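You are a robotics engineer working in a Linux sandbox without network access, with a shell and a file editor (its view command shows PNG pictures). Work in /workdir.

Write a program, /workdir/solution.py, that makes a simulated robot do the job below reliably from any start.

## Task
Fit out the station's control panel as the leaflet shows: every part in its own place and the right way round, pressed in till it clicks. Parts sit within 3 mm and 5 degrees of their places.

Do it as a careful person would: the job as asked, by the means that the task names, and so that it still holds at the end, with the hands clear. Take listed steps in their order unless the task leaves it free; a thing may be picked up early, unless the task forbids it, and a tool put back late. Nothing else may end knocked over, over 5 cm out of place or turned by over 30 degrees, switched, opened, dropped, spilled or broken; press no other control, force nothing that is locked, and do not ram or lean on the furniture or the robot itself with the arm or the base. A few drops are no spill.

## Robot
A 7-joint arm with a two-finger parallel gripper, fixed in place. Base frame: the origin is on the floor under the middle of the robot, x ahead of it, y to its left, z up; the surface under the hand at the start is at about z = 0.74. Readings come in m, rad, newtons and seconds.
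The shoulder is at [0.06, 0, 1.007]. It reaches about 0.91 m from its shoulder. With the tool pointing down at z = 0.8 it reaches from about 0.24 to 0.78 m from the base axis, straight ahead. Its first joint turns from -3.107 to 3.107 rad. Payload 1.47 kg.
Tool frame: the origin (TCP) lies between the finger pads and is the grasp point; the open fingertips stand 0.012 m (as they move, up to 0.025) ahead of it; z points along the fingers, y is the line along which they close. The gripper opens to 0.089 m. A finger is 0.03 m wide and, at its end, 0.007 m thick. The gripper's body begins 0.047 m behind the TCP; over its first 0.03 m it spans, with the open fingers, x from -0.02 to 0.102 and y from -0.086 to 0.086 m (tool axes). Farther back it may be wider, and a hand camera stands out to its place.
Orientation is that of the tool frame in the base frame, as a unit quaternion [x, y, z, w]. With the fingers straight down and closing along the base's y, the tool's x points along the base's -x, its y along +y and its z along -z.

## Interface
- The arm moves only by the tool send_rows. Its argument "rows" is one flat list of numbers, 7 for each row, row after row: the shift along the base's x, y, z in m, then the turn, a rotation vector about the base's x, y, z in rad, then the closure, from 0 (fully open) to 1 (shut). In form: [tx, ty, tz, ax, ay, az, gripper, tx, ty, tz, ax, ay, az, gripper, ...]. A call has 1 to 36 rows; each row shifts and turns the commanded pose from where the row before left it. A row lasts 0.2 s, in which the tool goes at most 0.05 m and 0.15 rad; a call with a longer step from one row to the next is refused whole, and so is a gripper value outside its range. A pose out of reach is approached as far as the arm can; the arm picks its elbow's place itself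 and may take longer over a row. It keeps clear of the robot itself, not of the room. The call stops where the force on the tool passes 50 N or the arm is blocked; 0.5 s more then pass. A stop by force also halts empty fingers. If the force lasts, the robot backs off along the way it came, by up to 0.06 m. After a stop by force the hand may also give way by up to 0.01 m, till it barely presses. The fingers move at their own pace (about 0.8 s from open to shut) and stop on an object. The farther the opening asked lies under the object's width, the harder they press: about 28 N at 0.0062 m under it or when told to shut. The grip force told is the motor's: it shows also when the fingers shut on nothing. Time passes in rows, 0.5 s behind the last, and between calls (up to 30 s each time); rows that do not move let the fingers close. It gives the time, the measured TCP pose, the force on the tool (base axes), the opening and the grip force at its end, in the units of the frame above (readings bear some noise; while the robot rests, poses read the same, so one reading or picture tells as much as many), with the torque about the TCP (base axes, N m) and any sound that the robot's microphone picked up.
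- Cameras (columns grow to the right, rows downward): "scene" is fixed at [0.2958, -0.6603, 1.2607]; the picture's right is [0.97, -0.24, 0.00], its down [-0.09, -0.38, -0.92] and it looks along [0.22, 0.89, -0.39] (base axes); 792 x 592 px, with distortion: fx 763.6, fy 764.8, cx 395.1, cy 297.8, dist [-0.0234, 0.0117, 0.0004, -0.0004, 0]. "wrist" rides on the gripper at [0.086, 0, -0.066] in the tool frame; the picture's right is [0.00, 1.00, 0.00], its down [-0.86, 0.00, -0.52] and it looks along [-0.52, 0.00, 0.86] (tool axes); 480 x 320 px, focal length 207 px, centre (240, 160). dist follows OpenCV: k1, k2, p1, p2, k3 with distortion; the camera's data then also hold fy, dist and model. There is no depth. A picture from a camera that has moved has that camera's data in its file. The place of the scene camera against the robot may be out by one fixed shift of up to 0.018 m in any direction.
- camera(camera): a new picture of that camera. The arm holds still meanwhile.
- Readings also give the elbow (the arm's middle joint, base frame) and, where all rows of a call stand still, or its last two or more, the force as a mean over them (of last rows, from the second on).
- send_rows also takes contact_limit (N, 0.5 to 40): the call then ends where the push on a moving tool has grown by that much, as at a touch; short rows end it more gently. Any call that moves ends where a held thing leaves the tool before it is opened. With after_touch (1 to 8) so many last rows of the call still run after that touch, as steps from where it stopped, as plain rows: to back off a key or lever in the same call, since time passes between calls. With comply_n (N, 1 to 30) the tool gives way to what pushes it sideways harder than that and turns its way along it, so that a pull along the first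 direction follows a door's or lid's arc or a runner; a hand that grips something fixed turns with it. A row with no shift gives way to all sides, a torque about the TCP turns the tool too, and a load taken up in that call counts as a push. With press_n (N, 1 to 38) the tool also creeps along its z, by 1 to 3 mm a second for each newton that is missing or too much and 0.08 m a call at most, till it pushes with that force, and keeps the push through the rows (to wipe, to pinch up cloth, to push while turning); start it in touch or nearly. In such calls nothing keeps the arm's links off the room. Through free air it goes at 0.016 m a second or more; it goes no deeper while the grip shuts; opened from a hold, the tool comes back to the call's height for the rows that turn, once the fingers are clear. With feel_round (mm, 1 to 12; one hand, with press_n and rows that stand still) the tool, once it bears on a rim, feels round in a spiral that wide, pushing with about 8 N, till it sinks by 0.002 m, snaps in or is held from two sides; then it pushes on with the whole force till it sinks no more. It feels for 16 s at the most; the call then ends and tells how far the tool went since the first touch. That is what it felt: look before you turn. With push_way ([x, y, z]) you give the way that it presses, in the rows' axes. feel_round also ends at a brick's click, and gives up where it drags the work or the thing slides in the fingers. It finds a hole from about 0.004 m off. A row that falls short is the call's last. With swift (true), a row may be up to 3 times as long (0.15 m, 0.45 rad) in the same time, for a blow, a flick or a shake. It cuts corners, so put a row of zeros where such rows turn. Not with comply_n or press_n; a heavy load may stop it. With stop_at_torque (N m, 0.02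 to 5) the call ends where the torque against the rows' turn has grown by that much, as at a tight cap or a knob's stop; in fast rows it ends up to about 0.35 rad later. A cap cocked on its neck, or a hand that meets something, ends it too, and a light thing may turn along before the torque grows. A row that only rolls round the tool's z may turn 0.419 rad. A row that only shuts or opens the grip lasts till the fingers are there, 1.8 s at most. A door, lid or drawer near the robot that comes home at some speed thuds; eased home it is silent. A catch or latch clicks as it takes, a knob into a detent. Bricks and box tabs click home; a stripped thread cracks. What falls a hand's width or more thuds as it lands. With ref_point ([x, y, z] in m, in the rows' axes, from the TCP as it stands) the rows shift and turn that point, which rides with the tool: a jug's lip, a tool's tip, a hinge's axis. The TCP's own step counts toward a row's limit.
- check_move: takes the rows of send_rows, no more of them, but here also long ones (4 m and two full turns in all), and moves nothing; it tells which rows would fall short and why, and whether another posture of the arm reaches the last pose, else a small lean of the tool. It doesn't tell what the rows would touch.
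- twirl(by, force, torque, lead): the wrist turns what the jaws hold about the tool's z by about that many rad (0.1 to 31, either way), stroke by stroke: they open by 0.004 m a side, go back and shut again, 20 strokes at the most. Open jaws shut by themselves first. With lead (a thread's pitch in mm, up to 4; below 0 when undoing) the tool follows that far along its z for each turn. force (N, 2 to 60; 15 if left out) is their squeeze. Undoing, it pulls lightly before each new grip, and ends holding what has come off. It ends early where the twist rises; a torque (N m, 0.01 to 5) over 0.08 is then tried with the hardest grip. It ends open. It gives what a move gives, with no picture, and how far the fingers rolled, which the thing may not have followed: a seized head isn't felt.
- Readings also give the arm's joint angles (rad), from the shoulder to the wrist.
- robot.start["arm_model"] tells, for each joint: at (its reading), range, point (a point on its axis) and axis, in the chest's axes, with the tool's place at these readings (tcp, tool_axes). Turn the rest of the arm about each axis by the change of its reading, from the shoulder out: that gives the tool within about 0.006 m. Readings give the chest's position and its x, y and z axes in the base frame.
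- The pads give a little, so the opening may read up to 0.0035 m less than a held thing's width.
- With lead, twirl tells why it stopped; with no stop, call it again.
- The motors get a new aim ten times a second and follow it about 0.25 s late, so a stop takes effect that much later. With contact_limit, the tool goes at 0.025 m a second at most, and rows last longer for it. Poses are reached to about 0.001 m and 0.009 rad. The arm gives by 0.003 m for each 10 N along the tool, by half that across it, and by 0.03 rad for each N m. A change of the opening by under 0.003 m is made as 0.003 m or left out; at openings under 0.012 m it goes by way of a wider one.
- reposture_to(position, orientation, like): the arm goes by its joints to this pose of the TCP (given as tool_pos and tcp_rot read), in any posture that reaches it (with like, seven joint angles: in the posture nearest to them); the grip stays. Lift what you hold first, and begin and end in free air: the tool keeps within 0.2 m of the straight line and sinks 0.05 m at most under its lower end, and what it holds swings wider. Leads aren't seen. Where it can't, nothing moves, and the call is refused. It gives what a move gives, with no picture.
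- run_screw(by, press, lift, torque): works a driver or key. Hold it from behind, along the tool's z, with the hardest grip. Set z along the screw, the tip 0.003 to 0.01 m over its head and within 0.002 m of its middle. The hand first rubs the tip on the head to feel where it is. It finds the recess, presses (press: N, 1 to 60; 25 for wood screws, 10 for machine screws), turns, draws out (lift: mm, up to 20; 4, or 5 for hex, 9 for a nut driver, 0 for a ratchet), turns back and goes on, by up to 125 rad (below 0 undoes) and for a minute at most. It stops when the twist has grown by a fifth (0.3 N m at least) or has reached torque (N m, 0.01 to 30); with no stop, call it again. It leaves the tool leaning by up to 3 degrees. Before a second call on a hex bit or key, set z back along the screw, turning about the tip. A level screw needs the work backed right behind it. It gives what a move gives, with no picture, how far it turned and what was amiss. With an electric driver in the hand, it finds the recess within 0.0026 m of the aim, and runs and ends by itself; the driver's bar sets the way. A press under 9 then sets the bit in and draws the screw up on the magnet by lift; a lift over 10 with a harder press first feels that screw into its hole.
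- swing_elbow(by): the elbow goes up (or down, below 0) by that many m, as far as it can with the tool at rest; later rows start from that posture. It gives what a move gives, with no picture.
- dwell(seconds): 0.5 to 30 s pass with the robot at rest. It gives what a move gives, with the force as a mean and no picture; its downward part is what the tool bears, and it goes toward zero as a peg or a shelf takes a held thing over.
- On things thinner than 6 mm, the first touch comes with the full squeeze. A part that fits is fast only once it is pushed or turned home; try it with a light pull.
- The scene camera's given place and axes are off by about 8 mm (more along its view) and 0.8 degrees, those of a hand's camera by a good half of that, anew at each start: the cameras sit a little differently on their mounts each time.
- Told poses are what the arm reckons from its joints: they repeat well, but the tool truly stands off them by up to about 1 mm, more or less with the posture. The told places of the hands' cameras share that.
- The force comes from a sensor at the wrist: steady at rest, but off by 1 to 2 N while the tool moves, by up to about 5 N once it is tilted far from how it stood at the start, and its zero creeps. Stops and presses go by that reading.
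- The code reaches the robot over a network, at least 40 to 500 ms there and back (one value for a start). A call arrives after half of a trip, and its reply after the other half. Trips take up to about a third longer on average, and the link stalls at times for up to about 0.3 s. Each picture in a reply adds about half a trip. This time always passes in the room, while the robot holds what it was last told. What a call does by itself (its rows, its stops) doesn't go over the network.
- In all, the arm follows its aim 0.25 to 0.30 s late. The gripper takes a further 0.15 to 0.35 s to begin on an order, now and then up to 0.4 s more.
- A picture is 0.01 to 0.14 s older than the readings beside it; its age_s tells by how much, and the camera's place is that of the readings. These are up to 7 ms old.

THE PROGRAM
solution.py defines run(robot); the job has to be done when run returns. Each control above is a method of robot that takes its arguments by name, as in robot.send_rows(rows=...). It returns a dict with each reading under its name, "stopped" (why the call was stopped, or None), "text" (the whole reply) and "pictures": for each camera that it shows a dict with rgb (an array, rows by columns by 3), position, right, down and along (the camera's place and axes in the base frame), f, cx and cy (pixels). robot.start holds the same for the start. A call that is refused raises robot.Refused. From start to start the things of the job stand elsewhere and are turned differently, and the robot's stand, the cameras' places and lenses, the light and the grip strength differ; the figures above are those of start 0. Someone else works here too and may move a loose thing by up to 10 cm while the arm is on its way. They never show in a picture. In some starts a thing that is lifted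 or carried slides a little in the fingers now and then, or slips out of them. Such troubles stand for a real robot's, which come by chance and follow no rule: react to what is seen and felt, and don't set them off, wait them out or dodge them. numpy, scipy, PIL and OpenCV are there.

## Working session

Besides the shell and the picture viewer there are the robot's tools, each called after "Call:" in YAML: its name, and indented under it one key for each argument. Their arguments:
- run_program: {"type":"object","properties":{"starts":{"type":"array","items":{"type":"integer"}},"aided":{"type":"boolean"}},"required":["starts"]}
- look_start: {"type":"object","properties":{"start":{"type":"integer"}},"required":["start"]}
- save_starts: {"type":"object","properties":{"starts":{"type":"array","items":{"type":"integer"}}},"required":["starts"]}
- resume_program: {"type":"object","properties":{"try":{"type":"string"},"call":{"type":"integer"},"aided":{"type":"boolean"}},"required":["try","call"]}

Start 0 reads:
clock: 0.0
tool_pos: [0.3627, 0.1465, 1.0985]
tcp_rot: [0.0, 1.0, 0.0, 0.0]
wrist_force: [0.0, 0.0, 0.0]
wrist_torque: [0.0, 0.0, 0.0]
gripper_width: 0.0888
grasp_force: 0.1
joint angles: [1.0, -0.525, -0.398, 2.108, -0.197, 1.525, -2.482]
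elbow: [0.0199, -0.1, 1.2852]
chest position: [-0.0002, 0.0002, 1.007]
chest axes: [[1.0, -0.0002, 0.0], [0.0002, 1.0, 0.0], [0.0, 0.0, 1.0]]
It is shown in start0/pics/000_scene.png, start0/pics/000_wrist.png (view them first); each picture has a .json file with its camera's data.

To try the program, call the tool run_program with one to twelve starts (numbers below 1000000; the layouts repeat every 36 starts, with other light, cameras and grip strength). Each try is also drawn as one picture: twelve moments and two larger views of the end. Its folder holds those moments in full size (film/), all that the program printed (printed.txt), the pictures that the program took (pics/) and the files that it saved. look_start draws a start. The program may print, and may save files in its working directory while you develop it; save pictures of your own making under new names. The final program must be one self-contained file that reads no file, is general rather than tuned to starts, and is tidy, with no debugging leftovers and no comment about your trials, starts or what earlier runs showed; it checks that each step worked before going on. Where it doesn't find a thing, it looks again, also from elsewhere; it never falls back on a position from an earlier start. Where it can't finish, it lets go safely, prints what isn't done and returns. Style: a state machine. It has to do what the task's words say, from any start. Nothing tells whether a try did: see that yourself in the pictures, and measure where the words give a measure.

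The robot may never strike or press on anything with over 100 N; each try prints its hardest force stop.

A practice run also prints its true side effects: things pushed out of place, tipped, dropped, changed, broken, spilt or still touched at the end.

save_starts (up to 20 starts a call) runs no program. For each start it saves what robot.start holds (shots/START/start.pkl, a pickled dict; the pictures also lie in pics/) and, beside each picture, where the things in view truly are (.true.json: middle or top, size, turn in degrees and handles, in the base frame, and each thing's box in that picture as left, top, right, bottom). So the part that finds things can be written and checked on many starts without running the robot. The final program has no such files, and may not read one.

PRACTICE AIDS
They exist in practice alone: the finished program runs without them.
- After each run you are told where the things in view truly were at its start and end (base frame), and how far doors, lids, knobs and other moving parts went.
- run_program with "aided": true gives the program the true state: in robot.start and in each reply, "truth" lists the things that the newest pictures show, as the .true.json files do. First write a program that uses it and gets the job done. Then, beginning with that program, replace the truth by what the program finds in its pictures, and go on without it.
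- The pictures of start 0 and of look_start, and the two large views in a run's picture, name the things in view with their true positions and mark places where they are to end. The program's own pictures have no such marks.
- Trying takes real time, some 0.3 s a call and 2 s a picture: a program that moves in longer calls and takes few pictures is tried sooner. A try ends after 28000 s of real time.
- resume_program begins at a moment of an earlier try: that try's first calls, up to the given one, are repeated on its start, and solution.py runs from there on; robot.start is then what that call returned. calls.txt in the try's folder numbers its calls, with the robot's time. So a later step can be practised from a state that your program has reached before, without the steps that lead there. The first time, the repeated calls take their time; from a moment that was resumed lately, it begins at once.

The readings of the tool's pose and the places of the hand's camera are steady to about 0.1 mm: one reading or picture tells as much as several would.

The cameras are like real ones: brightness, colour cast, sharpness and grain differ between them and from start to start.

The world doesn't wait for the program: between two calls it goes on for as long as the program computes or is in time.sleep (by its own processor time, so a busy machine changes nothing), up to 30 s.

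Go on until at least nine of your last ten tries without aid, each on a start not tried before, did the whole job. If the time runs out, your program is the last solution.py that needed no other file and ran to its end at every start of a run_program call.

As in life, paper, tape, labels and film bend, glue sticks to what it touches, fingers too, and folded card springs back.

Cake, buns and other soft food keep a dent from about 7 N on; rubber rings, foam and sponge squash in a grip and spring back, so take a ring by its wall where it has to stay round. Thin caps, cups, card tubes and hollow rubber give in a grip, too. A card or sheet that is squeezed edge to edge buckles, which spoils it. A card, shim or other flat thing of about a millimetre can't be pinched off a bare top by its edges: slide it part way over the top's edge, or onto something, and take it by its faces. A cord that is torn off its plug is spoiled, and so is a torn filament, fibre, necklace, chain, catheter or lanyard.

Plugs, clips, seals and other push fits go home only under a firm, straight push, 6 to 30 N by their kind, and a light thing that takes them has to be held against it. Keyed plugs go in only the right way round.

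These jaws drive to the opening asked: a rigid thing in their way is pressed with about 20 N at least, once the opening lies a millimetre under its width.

```bash
cd /workdir; ls -laR . | head -50; cat start0/pics/*.json; nproc; free -g; python3 -c "import cv2, scipy, numpy; print(cv2.__version__, scipy.__version__, numpy.__version__)"
```

```text
.:
total 16
drwxr-xr-x  4 agent agent 4096 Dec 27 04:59 .
drwxr-xr-x 22 root  root  4096 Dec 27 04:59 ..
drwxr-xr-x  2 agent agent 4096 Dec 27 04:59 pics
drwxr-xr-x  3 agent agent 4096 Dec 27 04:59 start0

./pics:
total 8
drwxr-xr-x 2 agent agent 4096 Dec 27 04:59 .
drwxr-xr-x 4 agent agent 4096 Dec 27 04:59 ..

./start0:
total 12
drwxr-xr-x 3 agent agent 4096 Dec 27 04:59 .
drwxr-xr-x 4 agent agent 4096 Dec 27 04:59 ..
drwxr-xr-x 2 agent agent 4096 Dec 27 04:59 pics

./start0/pics:
total 844
drwxr-xr-x 2 agent agent   4096 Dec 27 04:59 .
drwxr-xr-x 3 agent agent   4096 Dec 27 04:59 ..
-rw-r--r-- 1 agent agent    278 Jan  1  1970 000_scene.json
-rw-r--r-- 1 agent agent 587237 Jan  1  1970 000_scene.png
-rw-r--r-- 1 agent agent    195 Jan  1  1970 000_wrist.json
-rw-r--r-- 1 agent agent 255151 Jan  1  1970 000_wrist.png
{"position": [0.2958, -0.6603, 1.2607], "right": [0.9705, -0.2411, 0.0], "down": [-0.0948, -0.3816, -0.9195], "along": [0.2217, 0.8923, -0.3932], "f": 763.6, "cx": 395.1, "cy": 297.8, "fy": 764.8, "dist": [-0.0234, 0.0117, 0.0004, -0.0004, 0], "model": "radial", "age_s": 0.108}{"position": [0.2771, 0.1466, 1.1649], "right": [-0.002, 1.0, -0.0003], "down": [0.8556, 0.0019, 0.5176], "along": [0.5176, 0.0008, -0.8556], "f": 207.1, "cx": 240.0, "cy": 160.0, "age_s": 0.093}2
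               total        used        free      shared  buff/cache   available
Mem:               3           0           3           0           0           3
Swap:              0           0           0
4.12.0 1.16.1 2.3.5
```

View /workdir/start0/pics/000_scene.png

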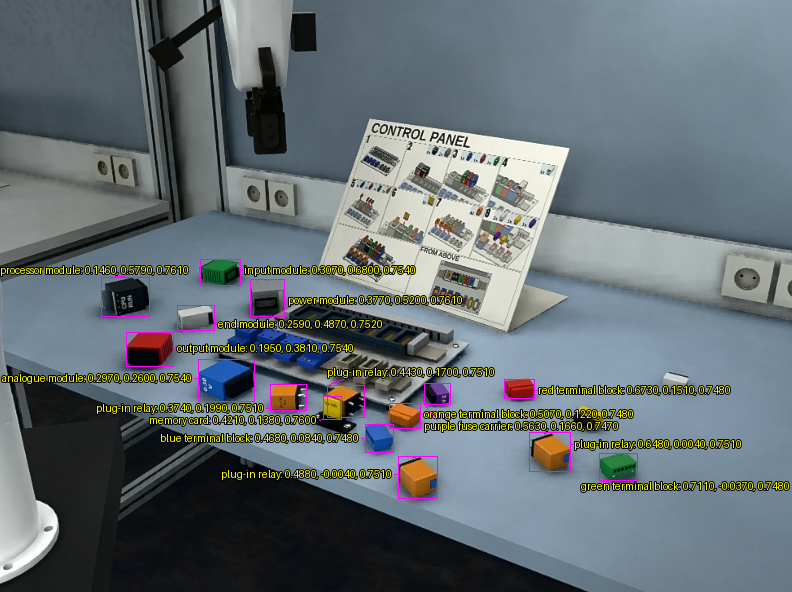

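View /workdir/start0/pics/000_wrist.png

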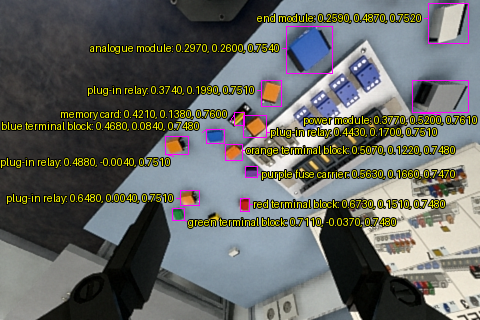

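Call:
save_starts:
  starts: [0,1,2,3,4,5,6,7,8,9,10,11,12,13,14,15,16,17,18,19]

```text
shots/0: start.pkl, pics/000_scene.true.json, pics/000_wrist.true.json
shots/1: start.pkl, pics/000_scene.true.json, pics/000_wrist.true.json
shots/2: start.pkl, pics/000_scene.true.json, pics/000_wrist.true.json
shots/3: start.pkl, pics/000_scene.true.json, pics/000_wrist.true.json
shots/4: start.pkl, pics/000_scene.true.json, pics/000_wrist.true.json
shots/5: start.pkl, pics/000_scene.true.json, pics/000_wrist.true.json
shots/6: start.pkl, pics/000_scene.true.json, pics/000_wrist.true.json
shots/7: start.pkl, pics/000_scene.true.json, pics/000_wrist.true.json
shots/8: start.pkl, pics/000_scene.true.json, pics/000_wrist.true.json
shots/9: start.pkl, pics/000_scene.true.json, pics/000_wrist.true.json
shots/10: start.pkl, pics/000_scene.true.json, pics/000_wrist.true.json
shots/11: start.pkl, pics/000_scene.true.json, pics/000_wrist.true.json
shots/12: start.pkl, pics/000_scene.true.json, pics/000_wrist.true.json
shots/13: start.pkl, pics/000_scene.true.json, pics/000_wrist.true.json
shots/14: start.pkl, pics/000_scene.true.json, pics/000_wrist.true.json
shots/15: start.pkl, pics/000_scene.true.json, pics/000_wrist.true.json
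shots/16: start.pkl, pics/000_scene.true.json, pics/000_wrist.true.json
shots/17: start.pkl, pics/000_scene.true.json, pics/000_wrist.true.json
shots/18: start.pkl, pics/000_scene.true.json, pics/000_wrist.true.json
shots/19: start.pkl, pics/000_scene.true.json, pics/000_wrist.true.json
```

Call:
look_start:
  start: 1

```text
clock: 0.0
tool_pos: [0.2087, 0.3737, 1.0123]
tcp_rot: [0.001, 1.0, 0.0, 0.0]
wrist_force: [0.0, 0.0, 0.0]
wrist_torque: [0.0, 0.0, 0.0]
gripper_width: 0.0888
grasp_force: 0.0
joint angles: [1.211, -0.251, -0.016, 2.173, -0.005, 1.22, -1.944]
elbow: [0.0532, -0.021, 1.3036]
chest position: [-0.0, 0.0001, 1.0071]
chest axes: [[1.0, -0.0002, 0.0], [0.0002, 1.0, 0.0], [0.0, 0.0, 1.0]]
pictures: runs/002_start1/pics/000_scene.png, runs/002_start1/pics/000_wrist.png
```

```bash
cd /workdir; ls -R shots/0 runs; cat shots/0/pics/000_scene.true.json; echo; python3 -c "
import pickle
d=pickle.load(open('shots/0/start.pkl','rb'))
for k,v in d.items():
    if k=='pictures':
        for c,p in v.items():
            print(c,{a:(b.shape if hasattr(b,'shape') else b) for a,b in p.items()})
    else: print(k,v)
"
```

```text
runs:
002_start1

runs/002_start1:
pics

runs/002_start1/pics:
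000_scene.json
000_scene.png
000_wrist.json
000_wrist.png

shots/0:
pics
start.pkl

shots/0/pics:
000_scene.json
000_scene.png
000_scene.true.json
000_wrist.json
000_wrist.png
000_wrist.true.json
{"time_s": 0.0, "things": [{"name": "power module", "centre": [0.377, 0.52, 0.761], "size": [0.042, 0.05, 0.062], "yaw": 92.0, "tilt": 90, "foot_top_z": [0.74, 0.782], "box": [250, 279, 284, 316]}, {"name": "processor module", "centre": [0.146, 0.579, 0.761], "size": [0.042, 0.05, 0.067], "yaw": 25.0, "tilt": 90, "foot_top_z": [0.74, 0.782], "box": [101, 277, 149, 316]}, {"name": "input module", "centre": [0.307, 0.68, 0.754], "size": [0.028, 0.05, 0.062], "yaw": 144.0, "tilt": 90, "foot_top_z": [0.74, 0.768], "box": [200, 259, 240, 285]}, {"name": "output module", "centre": [0.195, 0.381, 0.754], "size": [0.028, 0.05, 0.062], "yaw": -105.0, "tilt": 90, "foot_top_z": [0.74, 0.768], "box": [126, 332, 173, 366]}, {"name": "analogue module", "centre": [0.297, 0.26, 0.754], "size": [0.028, 0.05, 0.062], "yaw": -47.0, "tilt": 90, "foot_top_z": [0.74, 0.768], "box": [198, 359, 254, 401]}, {"name": "end module", "centre": [0.259, 0.487, 0.752], "size": [0.024, 0.05, 0.036], "yaw": 105.0, "tilt": 90, "foot_top_z": [0.74, 0.764], "box": [177, 305, 214, 330]}, {"name": "orange terminal block", "centre": [0.507, 0.122, 0.748], "size": [0.016, 0.034, 0.024], "yaw": -124.0, "tilt": 90, "foot_top_z": [0.74, 0.756], "box": [389, 403, 420, 428]}, {"name": "green terminal block", "centre": [0.711, -0.037, 0.748], "size": [0.016, 0.034, 0.024], "yaw": 98.0, "tilt": 90, "foot_top_z": [0.74, 0.756], "box": [599, 453, 637, 480]}, {"name": "red terminal block", "centre": [0.673, 0.151, 0.748], "size": [0.016, 0.034, 0.024], "yaw": -92.0, "tilt": 90, "foot_top_z": [0.74, 0.756], "box": [504, 379, 534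, 398]}, {"name": "blue terminal block", "centre": [0.468, 0.084, 0.748], "size": [0.016, 0.034, 0.024], "yaw": 8.0, "tilt": 90, "foot_top_z": [0.74, 0.756], "box": [365, 424, 393, 452]}, {"name": "memory card", "centre": [0.421, 0.138, 0.76], "size": [0.024, 0.003, 0.032], "yaw": -45.0, "tilt": 0, "foot_top_z": [0.744, 0.776], "box": [323, 396, 341, 419]}, {"name": "plug-in relay", "centre": [0.374, 0.199, 0.751], "size": [0.022, 0.028, 0.044], "yaw": 166.0, "tilt": 90, "foot_top_z": [0.74, 0.762], "box": [270, 384, 306, 410]}, {"name": "plug-in relay", "centre": [0.488, -0.004, 0.751], "size": [0.022, 0.028, 0.044], "yaw": -73.0, "tilt": 90, "foot_top_z": [0.74, 0.762], "box": [398, 456, 437, 498]}, {"name": "plug-in relay", "centre": [0.648, 0.004, 0.751], "size": [0.022, 0.028, 0.044], "yaw": -76.0, "tilt": 90, "foot_top_z": [0.74, 0.762], "box": [529, 432, 570, 471]}, {"name": "plug-in relay", "centre": [0.443, 0.17, 0.751], "size": [0.022, 0.028, 0.044], "yaw": 128.0, "tilt": 90, "foot_top_z": [0.74, 0.762], "box": [327, 385, 364, 417]}, {"name": "purple fuse carrier", "centre": [0.563, 0.166, 0.747], "size": [0.015, 0.03, 0.025], "yaw": -177.0, "tilt": 90, "foot_top_z": [0.74, 0.755], "box": [424, 383, 450, 404]}]}
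stopped None
text clock: 0.0
tool_pos: [0.3627, 0.1465, 1.0985]
tcp_rot: [0.0, 1.0, 0.0, 0.0]
wrist_force: [0.0, 0.0, 0.0]
wrist_torque: [0.0, 0.0, 0.0]
gripper_width: 0.0888
grasp_force: 0.1
joint angles: [1.0, -0.525, -0.398, 2.108, -0.197, 1.525, -2.482]
elbow: [0.0199, -0.1, 1.2852]
chest position: [-0.0002, 0.0002, 1.007]
chest axes: [[1.0, -0.0002, 0.0], [0.0002, 1.0, 0.0], [0.0, 0.0, 1.0]]
clock 0.0
tool_pos [0.3627, 0.1465, 1.0985]
tcp_rot [0.0, 1.0, 0.0, 0.0]
wrist_force [0.0, 0.0, 0.0]
wrist_torque [0.0, 0.0, 0.0]
gripper_width 0.0888
grasp_force 0.1
joint angles [1.0, -0.525, -0.398, 2.108, -0.197, 1.525, -2.482]
elbow [0.0199, -0.1, 1.2852]
chest position [-0.0002, 0.0002, 1.007]
chest axes [[1.0, -0.0002, 0.0], [0.0002, 1.0, 0.0], [0.0, 0.0, 1.0]]
scene {'position': (3,), 'right': (3,), 'down': (3,), 'along': (3,), 'f': 763.6, 'cx': 395.1, 'cy': 297.8, 'fy': 764.8, 'dist': (5,), 'model': 'radial', 'age_s': 0.108, 'rgb': (592, 792, 3)}
wrist {'position': (3,), 'right': (3,), 'down': (3,), 'along': (3,), 'f': 207.1, 'cx': 240.0, 'cy': 160.0, 'age_s': 0.093, 'rgb': (320, 480, 3)}
arm_model {'at': [0.99972, -0.52622, -0.39863, 2.10801, -0.19687, 1.52594, -2.48203], 'range': [[-3.05433, 3.05433], [-2.02458, 2.05949], [-3.05433, 3.05433], [-0.05236, 3.15905], [-3.05433, 3.05433], [-1.65806, 3.10669], [-3.05433, 3.05433]], 'point': [[0.06, 0.0, 0.0], [0.06, 0.0, 0.0], [-0.0196, -0.1238, 0.2534], [0.0202, -0.0996, 0.2777], [0.3026, 0.1001, 0.3382], [0.3026, 0.1001, 0.3382], [0.3627, 0.1466, 0.2412]], 'axis': [[0.0, 0.0, 1.0], [-0.8413, 0.5406, 0.0], [-0.2715, -0.4225, 0.8647], [-0.5939, 0.7806, 0.195], [0.7896, 0.612, -0.0448], [-0.6126, 0.7904, -0.0004], [0.0002, -0.0004, -1.0]], 'slides': [False, False, False, False, False, False, False], 'tcp': [0.3627, 0.1466, 0.0914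], 'tool_axes': [[-1.0, 0.0002, -0.0002], [0.0002, 1.0, -0.0004], [0.0002, -0.0004, -1.0]]}
```

View /workdir/runs/002_start1/pics/000_scene.png

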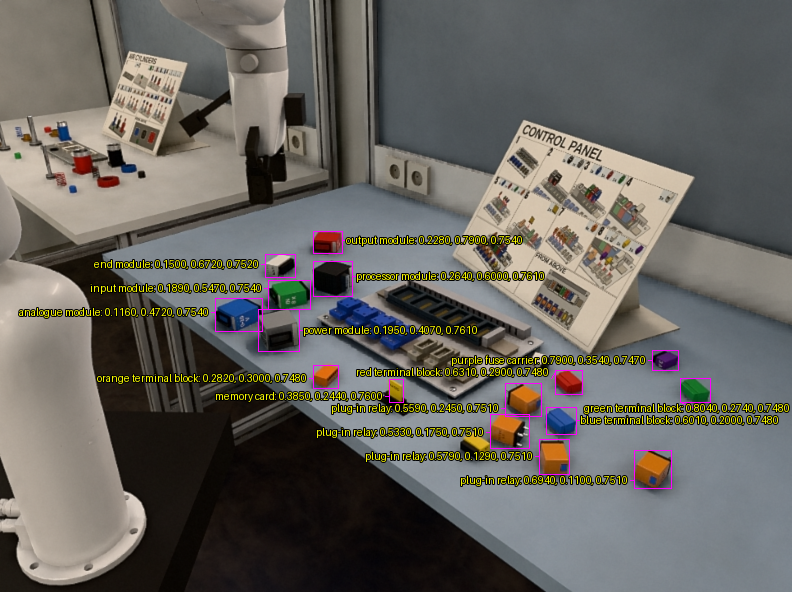

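Call:
save_starts:
  starts: [20,21,22,23,24,25,26,27,28,29,30,31,32,33,34,35]

```text
shots/20: start.pkl, pics/000_scene.true.json, pics/000_wrist.true.json
shots/21: start.pkl, pics/000_scene.true.json, pics/000_wrist.true.json
shots/22: start.pkl, pics/000_scene.true.json, pics/000_wrist.true.json
shots/23: start.pkl, pics/000_scene.true.json, pics/000_wrist.true.json
shots/24: start.pkl, pics/000_scene.true.json, pics/000_wrist.true.json
shots/25: start.pkl, pics/000_scene.true.json, pics/000_wrist.true.json
shots/26: start.pkl, pics/000_scene.true.json, pics/000_wrist.true.json
shots/27: start.pkl, pics/000_scene.true.json, pics/000_wrist.true.json
shots/28: start.pkl, pics/000_scene.true.json, pics/000_wrist.true.json
shots/29: start.pkl, pics/000_scene.true.json, pics/000_wrist.true.json
shots/30: start.pkl, pics/000_scene.true.json, pics/000_wrist.true.json
shots/31: start.pkl, pics/000_scene.true.json, pics/000_wrist.true.json
shots/32: start.pkl, pics/000_scene.true.json, pics/000_wrist.true.json
shots/33: start.pkl, pics/000_scene.true.json, pics/000_wrist.true.json
shots/34: start.pkl, pics/000_scene.true.json, pics/000_wrist.true.json
shots/35: start.pkl, pics/000_scene.true.json, pics/000_wrist.true.json
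```

```bash
cd /workdir; mkdir -p v; cat > tools_a.py <<'E'
import json,pickle,numpy as np,cv2,collections
for s in range(36):
    d=pickle.load(open(f'shots/{s}/start.pkl','rb'))
    t=json.load(open(f'shots/{s}/pics/000_scene.true.json'))['things']
    w=json.load(open(f'shots/{s}/pics/000_wrist.true.json'))['things']
    names=collections.Counter((x['name'],x.get('tilt')) for x in t)
    print(s,d['tool_pos'],np.round(d['pictures']['scene']['position'],2),len(t),[ (k,v) for k,v in names.items() if k[1]!=90 and k[0]!='memory card'], set(x['name'] for x in t+w)-set(['power module','processor module','input module','output module','analogue module','end module','memory card','plug-in relay']))
    c=np.array([x['centre'] for x in t]); r=np.hypot(c[:,0],c[:,1]); print('   r',r.min().round(2),r.max().round(2),'ang',np.degrees(np.arctan2(c[:,1],c[:,0])).min().round(),np.degrees(np.arctan2(c[:,1],c[:,0])).max().round(), 'z',min(x['foot_top_z'][0] for x in t))
ims=[pickle.load(open(f'shots/{s}/start.pkl','rb'))['pictures']['scene']['rgb'] for s in range(36)]
for k in range(9):
    a=ims[4*k:4*k+4]
    print([i.shape for i in a])
    a=[cv2.resize(i,(792,592)) for i in a]
    cv2.imwrite(f'v/sc{k}.png',np.vstack([np.hstack(a[:2]),np.hstack(a[2:])])[...,::-1])
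E
python3 tools_a.py
```

```text
0 [0.3627, 0.1465, 1.0985] [ 0.3  -0.66  1.26] 16 [] {'red terminal block', 'purple fuse carrier', 'orange terminal block', 'green terminal block', 'blue terminal block'}
   r 0.39 0.75 ang -3.0 76.0 z 0.74
1 [0.2087, 0.3737, 1.0123] [ 0.39 -0.5   1.3 ] 16 [] {'red terminal block', 'purple fuse carrier', 'orange terminal block', 'green terminal block', 'blue terminal block'}
   r 0.41 0.87 ang 9.0 77.0 z 0.74
2 [0.4516, 0.1009, 0.9895] [-0.35  0.8   1.19] 16 [] {'red terminal block', 'purple fuse carrier', 'orange terminal block', 'green terminal block', 'blue terminal block'}
   r 0.42 0.88 ang 10.0 76.0 z 0.74
3 [0.3699, 0.1685, 1.0854] [0.12 1.47 1.58] 16 [] {'red terminal block', 'purple fuse carrier', 'orange terminal block', 'green terminal block', 'blue terminal block'}
   r 0.34 0.78 ang -54.0 39.0 z 0.74
4 [0.2231, 0.4494, 1.089] [ 0.74 -0.4   1.25] 16 [] {'red terminal block', 'purple fuse carrier', 'orange terminal block', 'green terminal block', 'blue terminal block'}
   r 0.41 0.81 ang 11.0 83.0 z 0.74
5 [0.2644, 0.3675, 0.9994] [ 0.64 -0.5   1.1 ] 16 [] {'red terminal block', 'purple fuse carrier', 'orange terminal block', 'green terminal block', 'blue terminal block'}
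   r 0.45 0.84 ang 8.0 87.0 z 0.74
6 [0.4689, 0.0565, 0.9897] [ 0.56 -0.57  1.12] 16 [] {'red terminal block', 'purple fuse carrier', 'orange terminal block', 'green terminal block', 'blue terminal block'}
   r 0.37 0.9 ang 5.0 72.0 z 0.74
7 [0.4597, 0.0542, 1.0436] [-0.48  0.42  1.28] 16 [] {'red terminal block', 'purple fuse carrier', 'orange terminal block', 'green terminal block', 'blue terminal block'}
   r 0.4 0.78 ang 1.0 75.0 z 0.74
8 [0.4297, 0.0168, 1.0533] [-0.41  0.55  1.11] 16 [] {'red terminal block', 'purple fuse carrier', 'orange terminal block', 'green terminal block', 'blue terminal block'}
   r 0.48 0.85 ang 15.0 75.0 z 0.74
9 [0.0345, 0.5199, 1.0426] [ 0.69 -0.95  1.14] 16 [] {'red terminal block', 'purple fuse carrier', 'orange terminal block', 'green terminal block', 'blue terminal block'}
   r 0.43 0.78 ang 4.0 89.0 z 0.74
10 [0.3966, -0.1407, 1.0677] [ 0.02 -1.04  1.12] 16 [] {'red terminal block', 'purple fuse carrier', 'orange terminal block', 'green terminal block', 'blue terminal block'}
   r 0.35 0.75 ang -62.0 29.0 z 0.74
11 [0.386, 0.3693, 1.074] [-0.49  0.43  1.23] 16 [] {'red terminal block', 'purple fuse carrier', 'orange terminal block', 'green terminal block', 'blue terminal block'}
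   r 0.39 0.85 ang -1.0 74.0 z 0.74
12 [0.0509, 0.5264, 1.031] [-0.38  0.83  1.14] 16 [] {'red terminal block', 'purple fuse carrier', 'orange terminal block', 'green terminal block', 'blue terminal block'}
   r 0.45 0.86 ang 10.0 86.0 z 0.74
13 [0.2323, 0.3361, 1.0848] [ 0.74 -0.5   1.25] 16 [] {'red terminal block', 'purple fuse carrier', 'orange terminal block', 'green terminal block', 'blue terminal block'}
   r 0.38 0.75 ang -8.0 81.0 z 0.74
14 [0.3938, 0.2432, 1.083] [-0.45  0.43  1.11] 16 [] {'red terminal block', 'purple fuse carrier', 'orange terminal block', 'green terminal block', 'blue terminal block'}
   r 0.42 0.81 ang -8.0 70.0 z 0.74
15 [0.4628, -0.0137, 1.0016] [ 0.75 -0.59  1.22] 16 [] {'red terminal block', 'purple fuse carrier', 'orange terminal block', 'green terminal block', 'blue terminal block'}
   r 0.38 0.82 ang -7.0 79.0 z 0.74
16 [0.4121, 0.2542, 1.0254] [ 0.32 -0.87  1.13] 16 [] {'red terminal block', 'purple fuse carrier', 'orange terminal block', 'green terminal block', 'blue terminal block'}
   r 0.35 0.73 ang -43.0 38.0 z 0.74
17 [0.444, 0.2961, 1.0516] [ 0.25 -0.86  1.09] 16 [] {'red terminal block', 'purple fuse carrier', 'orange terminal block', 'green terminal block', 'blue terminal block'}
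   r 0.31 0.74 ang -55.0 44.0 z 0.74
18 [0.4628, -0.0103, 1.0363] [-0.01 -0.83  1.26] 16 [] {'red terminal block', 'purple fuse carrier', 'orange terminal block', 'green terminal block', 'blue terminal block'}
   r 0.35 0.76 ang -50.0 49.0 z 0.74
19 [0.2123, 0.3409, 1.0835] [ 0.8  -0.56  1.12] 16 [] {'red terminal block', 'purple fuse carrier', 'orange terminal block', 'green terminal block', 'blue terminal block'}
   r 0.38 0.76 ang -9.0 76.0 z 0.74
20 [0.4723, 0.249, 1.0804] [-0.28  0.84  1.16] 16 [] {'red terminal block', 'purple fuse carrier', 'orange terminal block', 'green terminal block', 'blue terminal block'}
   r 0.4 0.81 ang -4.0 72.0 z 0.74
21 [0.0022, 0.3644, 1.0322] [ 0.45 -0.67  1.16] 16 [] {'red terminal block', 'purple fuse carrier', 'orange terminal block', 'green terminal block', 'blue terminal block'}
   r 0.37 0.79 ang -0.0 86.0 z 0.74
22 [0.426, -0.1803, 1.0797] [ 0.28 -0.99  1.05] 16 [] {'red terminal block', 'purple fuse carrier', 'orange terminal block', 'green terminal block', 'blue terminal block'}
   r 0.35 0.8 ang -51.0 25.0 z 0.74
23 [0.2881, -0.3576, 1.0672] [0.18 0.78 1.3 ] 16 [] {'red terminal block', 'purple fuse carrier', 'orange terminal block', 'green terminal block', 'blue terminal block'}
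   r 0.38 0.73 ang -56.0 44.0 z 0.74
24 [0.3547, 0.0797, 1.0926] [ 0.86 -0.43  1.22] 16 [] {'red terminal block', 'purple fuse carrier', 'orange terminal block', 'green terminal block', 'blue terminal block'}
   r 0.35 0.73 ang -4.0 82.0 z 0.74
25 [0.4304, 0.1113, 1.0067] [ 0.89 -0.72  1.41] 16 [] {'red terminal block', 'purple fuse carrier', 'orange terminal block', 'green terminal block', 'blue terminal block'}
   r 0.39 0.79 ang 3.0 83.0 z 0.74
26 [0.4562, 0.0945, 1.0259] [-0.63  0.95  1.31] 16 [] {'red terminal block', 'purple fuse carrier', 'orange terminal block', 'green terminal block', 'blue terminal block'}
   r 0.5 0.91 ang -3.0 82.0 z 0.74
27 [0.3863, 0.124, 1.0987] [-0.46  0.53  1.29] 16 [] {'red terminal block', 'purple fuse carrier', 'orange terminal block', 'green terminal block', 'blue terminal block'}
   r 0.34 0.81 ang -5.0 76.0 z 0.74
28 [0.045, 0.4201, 1.0718] [ 0.75 -0.78  1.31] 16 [] {'red terminal block', 'purple fuse carrier', 'orange terminal block', 'green terminal block', 'blue terminal block'}
   r 0.46 0.82 ang 5.0 85.0 z 0.74
29 [0.252, 0.4398, 1.0697] [ 0.81 -0.42  1.27] 16 [] {'red terminal block', 'purple fuse carrier', 'orange terminal block', 'green terminal block', 'blue terminal block'}
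   r 0.48 0.85 ang 6.0 77.0 z 0.74
30 [0.1644, 0.3633, 1.0032] [ 0.79 -0.48  1.22] 16 [] {'red terminal block', 'purple fuse carrier', 'orange terminal block', 'green terminal block', 'blue terminal block'}
   r 0.4 0.84 ang 5.0 84.0 z 0.74
31 [0.4559, -0.0807, 1.0041] [-0.02 -0.84  1.13] 16 [] {'red terminal block', 'purple fuse carrier', 'orange terminal block', 'green terminal block', 'blue terminal block'}
   r 0.35 0.73 ang -49.0 43.0 z 0.74
32 [0.4619, 0.2669, 1.0006] [-0.32  0.91  1.08] 16 [] {'red terminal block', 'purple fuse carrier', 'orange terminal block', 'green terminal block', 'blue terminal block'}
   r 0.45 0.84 ang 3.0 72.0 z 0.74
33 [0.3855, 0.3697, 1.0527] [-0.22  1.11  1.32] 16 [] {'red terminal block', 'purple fuse carrier', 'orange terminal block', 'green terminal block', 'blue terminal block'}
   r 0.35 0.72 ang -47.0 54.0 z 0.74
34 [0.0175, 0.424, 1.0348] [-0.52  0.4   1.13] 16 [] {'red terminal block', 'purple fuse carrier', 'orange terminal block', 'green terminal block', 'blue terminal block'}
   r 0.44 0.77 ang -1.0 81.0 z 0.74
35 [0.3404, 0.3105, 1.0321] [ 0.86 -0.68  1.08] 16 [(('plug-in relay', 93), 1)] {'red terminal block', 'purple fuse carrier', 'orange terminal block', 'green terminal block', 'blue terminal block'}
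   r 0.36 0.78 ang -7.0 70.0 z 0.74
[(592, 792, 3), (592, 792, 3), (592, 792, 3), (592, 792, 3)]
[(592, 792, 3), (592, 792, 3), (592, 792, 3), (592, 792, 3)]
[(592, 792, 3), (592, 792, 3), (592, 792, 3), (592, 792, 3)]
[(592, 792, 3), (592, 792, 3), (592, 792, 3), (592, 792, 3)]
[(592, 792, 3), (592, 792, 3), (592, 792, 3), (592, 792, 3)]
[(592, 792, 3), (592, 792, 3), (592, 792, 3), (592, 792, 3)]
[(592, 792, 3), (592, 792, 3), (592, 792, 3), (592, 792, 3)]
[(592, 792, 3), (592, 792, 3), (592, 792, 3), (592, 792, 3)]
[(592, 792, 3), (592, 792, 3), (592, 792, 3), (592, 792, 3)]
```

View /workdir/v/sc0.png

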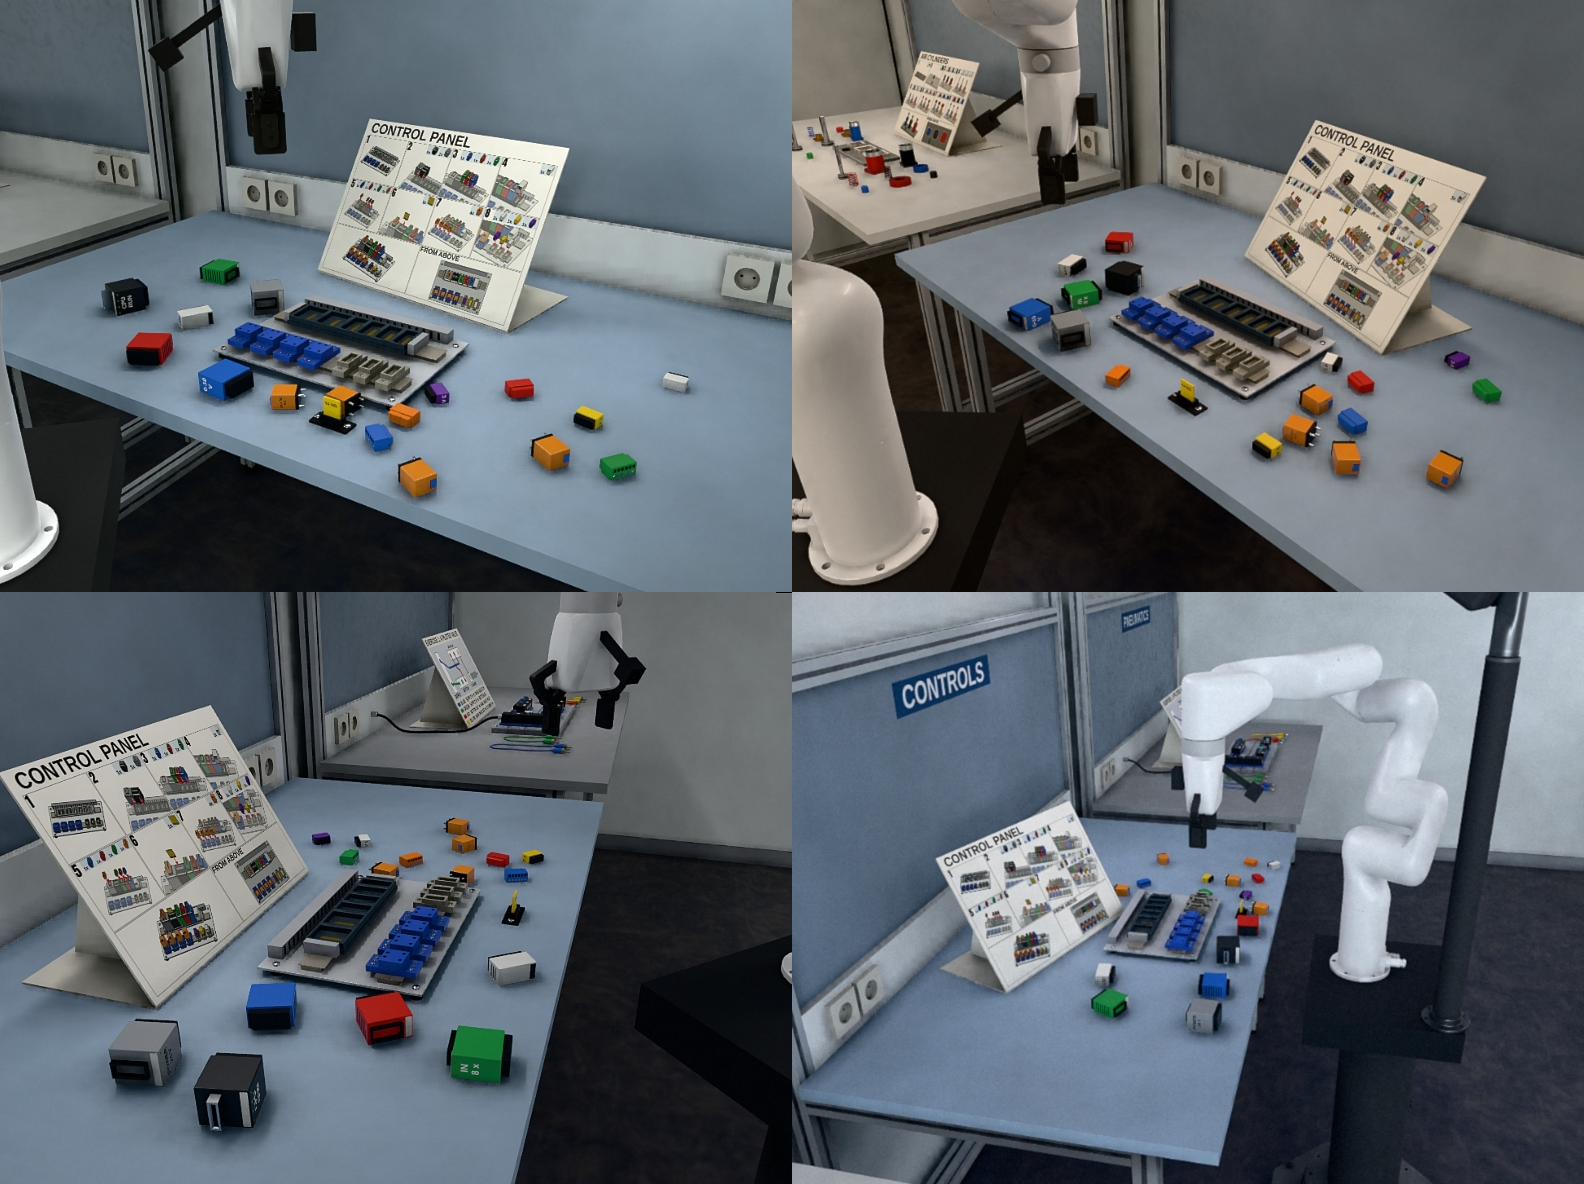

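View /workdir/v/sc1.png

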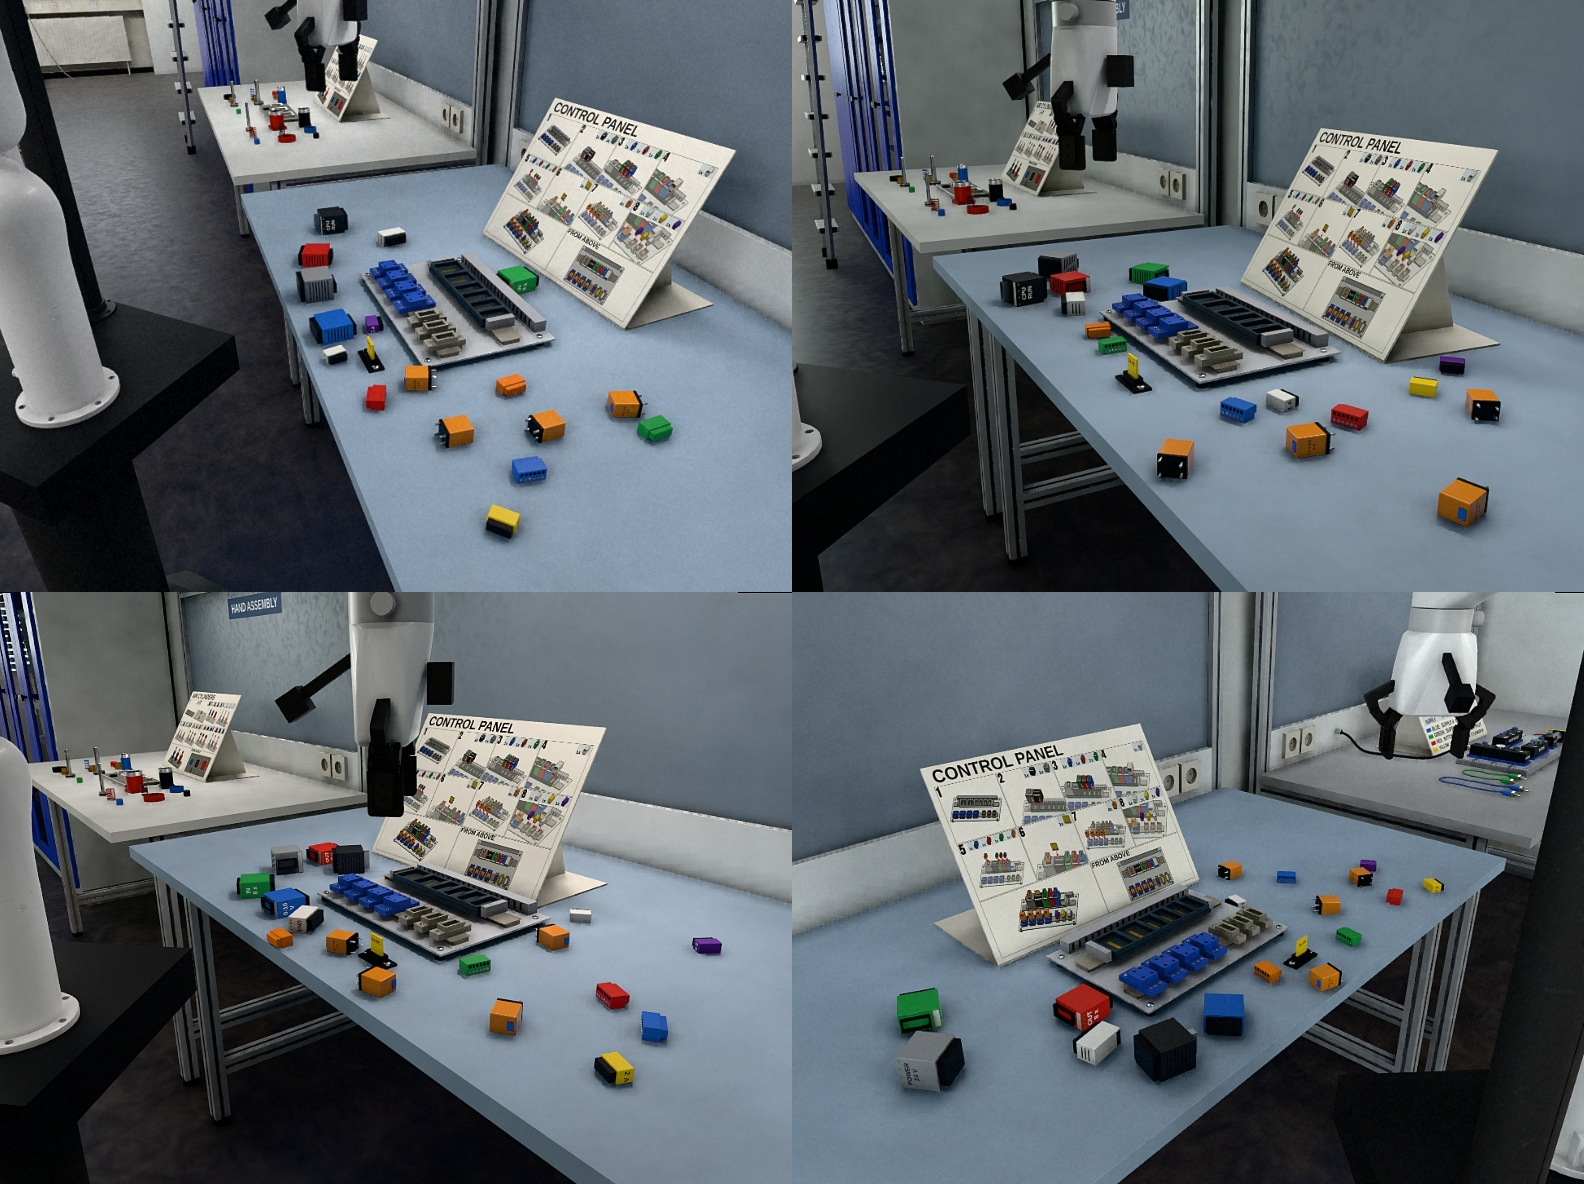

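View /workdir/v/sc4.png

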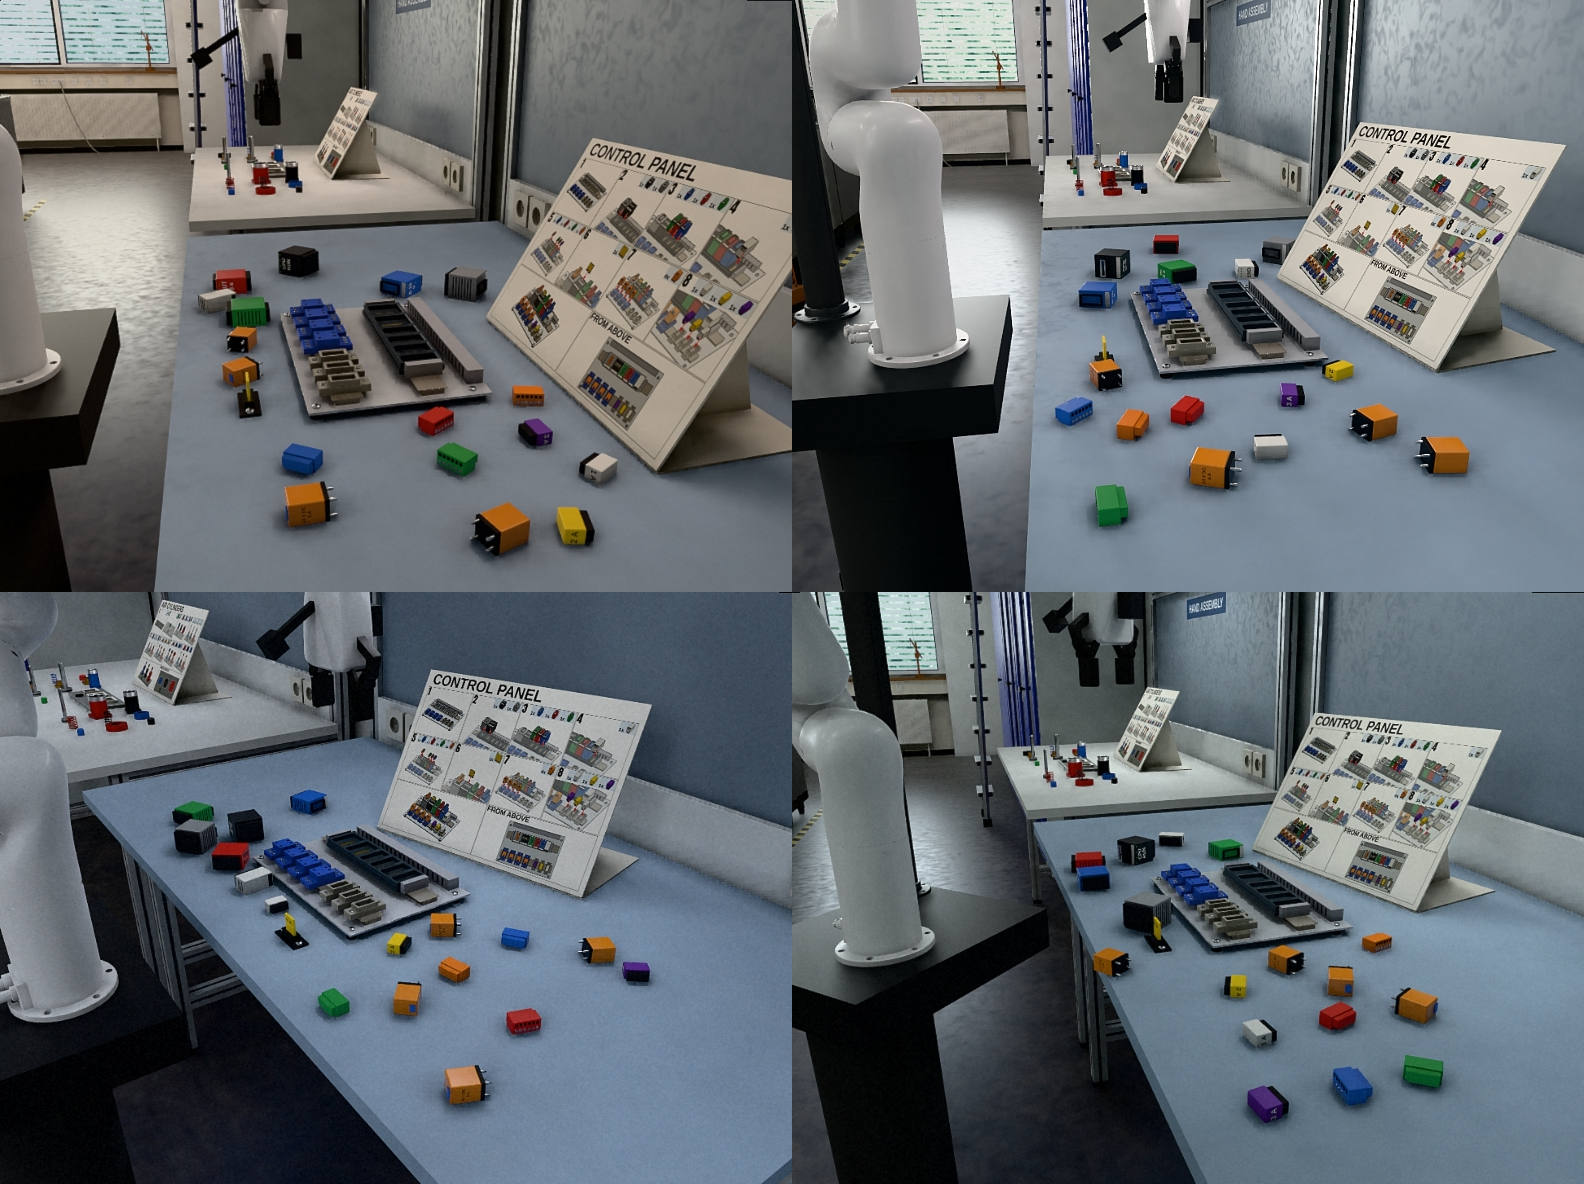

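```bash
cd /workdir; python3 -c "
import pickle,cv2,numpy as np
def im(s): return pickle.load(open(f'shots/{s}/start.pkl','rb'))['pictures']['scene']['rgb']
a=im(2)[100:430,0:330]; b=im(16)[130:480,470:792]
cv2.imwrite('v/a.png',np.hstack([cv2.resize(a,(990,990),interpolation=cv2.INTER_CUBIC),cv2.resize(b,(910,990),interpolation=cv2.INTER_CUBIC)])[...,::-1])
"; cat shots/0/pics/000_wrist.true.json | head -c 1500; python3 - <<'E'
import json
names=set()
for s in range(36):
    for c in ['scene','wrist']:
        for x in json.load(open(f'/workdir/shots/{s}/pics/000_{c}.true.json'))['things']:
            names.add((x['name'],tuple(x['size']),tuple(x.keys())))
for n in sorted(names): print(n)
E
```

```text
{"time_s": 0.0, "things": [{"name": "power module", "centre": [0.377, 0.52, 0.761], "size": [0.042, 0.05, 0.062], "yaw": 92.0, "tilt": 90, "foot_top_z": [0.74, 0.782], "box": [412, 80, 468, 112]}, {"name": "processor module", "centre": [0.146, 0.579, 0.761], "size": [0.042, 0.05, 0.067], "yaw": 25.0, "tilt": 90, "foot_top_z": [0.74, 0.782]}, {"name": "input module", "centre": [0.307, 0.68, 0.754], "size": [0.028, 0.05, 0.062], "yaw": 144.0, "tilt": 90, "foot_top_z": [0.74, 0.768]}, {"name": "output module", "centre": [0.195, 0.381, 0.754], "size": [0.028, 0.05, 0.062], "yaw": -105.0, "tilt": 90, "foot_top_z": [0.74, 0.768]}, {"name": "analogue module", "centre": [0.297, 0.26, 0.754], "size": [0.028, 0.05, 0.062], "yaw": -47.0, "tilt": 90, "foot_top_z": [0.74, 0.768], "box": [286, 26, 332, 73]}, {"name": "end module", "centre": [0.259, 0.487, 0.752], "size": [0.024, 0.05, 0.036], "yaw": 105.0, "tilt": 90, "foot_top_z": [0.74, 0.764], "box": [428, 3, 468, 43]}, {"name": "orange terminal block", "centre": [0.507, 0.122, 0.748], "size": [0.016, 0.034, 0.024], "yaw": -124.0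, "tilt": 90, "foot_top_z": [0.74, 0.756], "box": [225, 144, 242, 160]}, {"name": "green terminal block", "centre": [0.711, -0.037, 0.748], "size": [0.016, 0.034, 0.024], "yaw": 98.0, "tilt": 90, "foot_top_z": [0.74, 0.756], "box": [172, 208, 184, 220]}, {"name": "red terminal block", "centre": [0.673, 0.151, 0.748], "size": [0.016, 0.034, 0.024], "yaw": -92.0, "tilt": 90, "foot_top_z": [0.74, 0.756], "box": [24('analogue module', (0.028, 0.05, 0.062), ('name', 'centre', 'size', 'yaw', 'tilt', 'foot_top_z'))
('analogue module', (0.028, 0.05, 0.062), ('name', 'centre', 'size', 'yaw', 'tilt', 'foot_top_z', 'box'))
('blue terminal block', (0.016, 0.034, 0.024), ('name', 'centre', 'size', 'yaw', 'tilt', 'foot_top_z'))
('blue terminal block', (0.016, 0.034, 0.024), ('name', 'centre', 'size', 'yaw', 'tilt', 'foot_top_z', 'box'))
('end module', (0.024, 0.05, 0.036), ('name', 'centre', 'size', 'yaw', 'tilt', 'foot_top_z'))
('end module', (0.024, 0.05, 0.036), ('name', 'centre', 'size', 'yaw', 'tilt', 'foot_top_z', 'box'))
('green terminal block', (0.016, 0.034, 0.024), ('name', 'centre', 'size', 'yaw', 'tilt', 'foot_top_z'))
('green terminal block', (0.016, 0.034, 0.024), ('name', 'centre', 'size', 'yaw', 'tilt', 'foot_top_z', 'box'))
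('input module', (0.028, 0.05, 0.062), ('name', 'centre', 'size', 'yaw', 'tilt', 'foot_top_z'))
('input module', (0.028, 0.05, 0.062), ('name', 'centre', 'size', 'yaw', 'tilt', 'foot_top_z', 'box'))
('memory card', (0.024, 0.003, 0.032), ('name', 'centre', 'size', 'yaw', 'tilt', 'foot_top_z'))
('memory card', (0.024, 0.003, 0.032), ('name', 'centre', 'size', 'yaw', 'tilt', 'foot_top_z', 'box'))
('orange terminal block', (0.016, 0.034, 0.024), ('name', 'centre', 'size', 'yaw', 'tilt', 'foot_top_z'))
('orange terminal block', (0.016, 0.034, 0.024), ('name', 'centre', 'size', 'yaw', 'tilt', 'foot_top_z', 'box'))
('output module', (0.028, 0.05, 0.062), ('name', 'centre', 'size', 'yaw', 'tilt', 'foot_top_z'))
('output module', (0.028, 0.05, 0.062), ('name', 'centre', 'size', 'yaw', 'tilt', 'foot_top_z', 'box'))
('plug-in relay', (0.022, 0.028, 0.044), ('name', 'centre', 'size', 'yaw', 'tilt', 'foot_top_z'))
('plug-in relay', (0.022, 0.028, 0.044), ('name', 'centre', 'size', 'yaw', 'tilt', 'foot_top_z', 'box'))
('power module', (0.042, 0.05, 0.062), ('name', 'centre', 'size', 'yaw', 'tilt', 'foot_top_z'))
('power module', (0.042, 0.05, 0.062), ('name', 'centre', 'size', 'yaw', 'tilt', 'foot_top_z', 'box'))
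('processor module', (0.042, 0.05, 0.067), ('name', 'centre', 'size', 'yaw', 'tilt', 'foot_top_z'))
('processor module', (0.042, 0.05, 0.067), ('name', 'centre', 'size', 'yaw', 'tilt', 'foot_top_z', 'box'))
('purple fuse carrier', (0.015, 0.03, 0.025), ('name', 'centre', 'size', 'yaw', 'tilt', 'foot_top_z'))
('purple fuse carrier', (0.015, 0.03, 0.025), ('name', 'centre', 'size', 'yaw', 'tilt', 'foot_top_z', 'box'))
('red terminal block', (0.016, 0.034, 0.024), ('name', 'centre', 'size', 'yaw', 'tilt', 'foot_top_z'))
('red terminal block', (0.016, 0.034, 0.024), ('name', 'centre', 'size', 'yaw', 'tilt', 'foot_top_z', 'box'))
```

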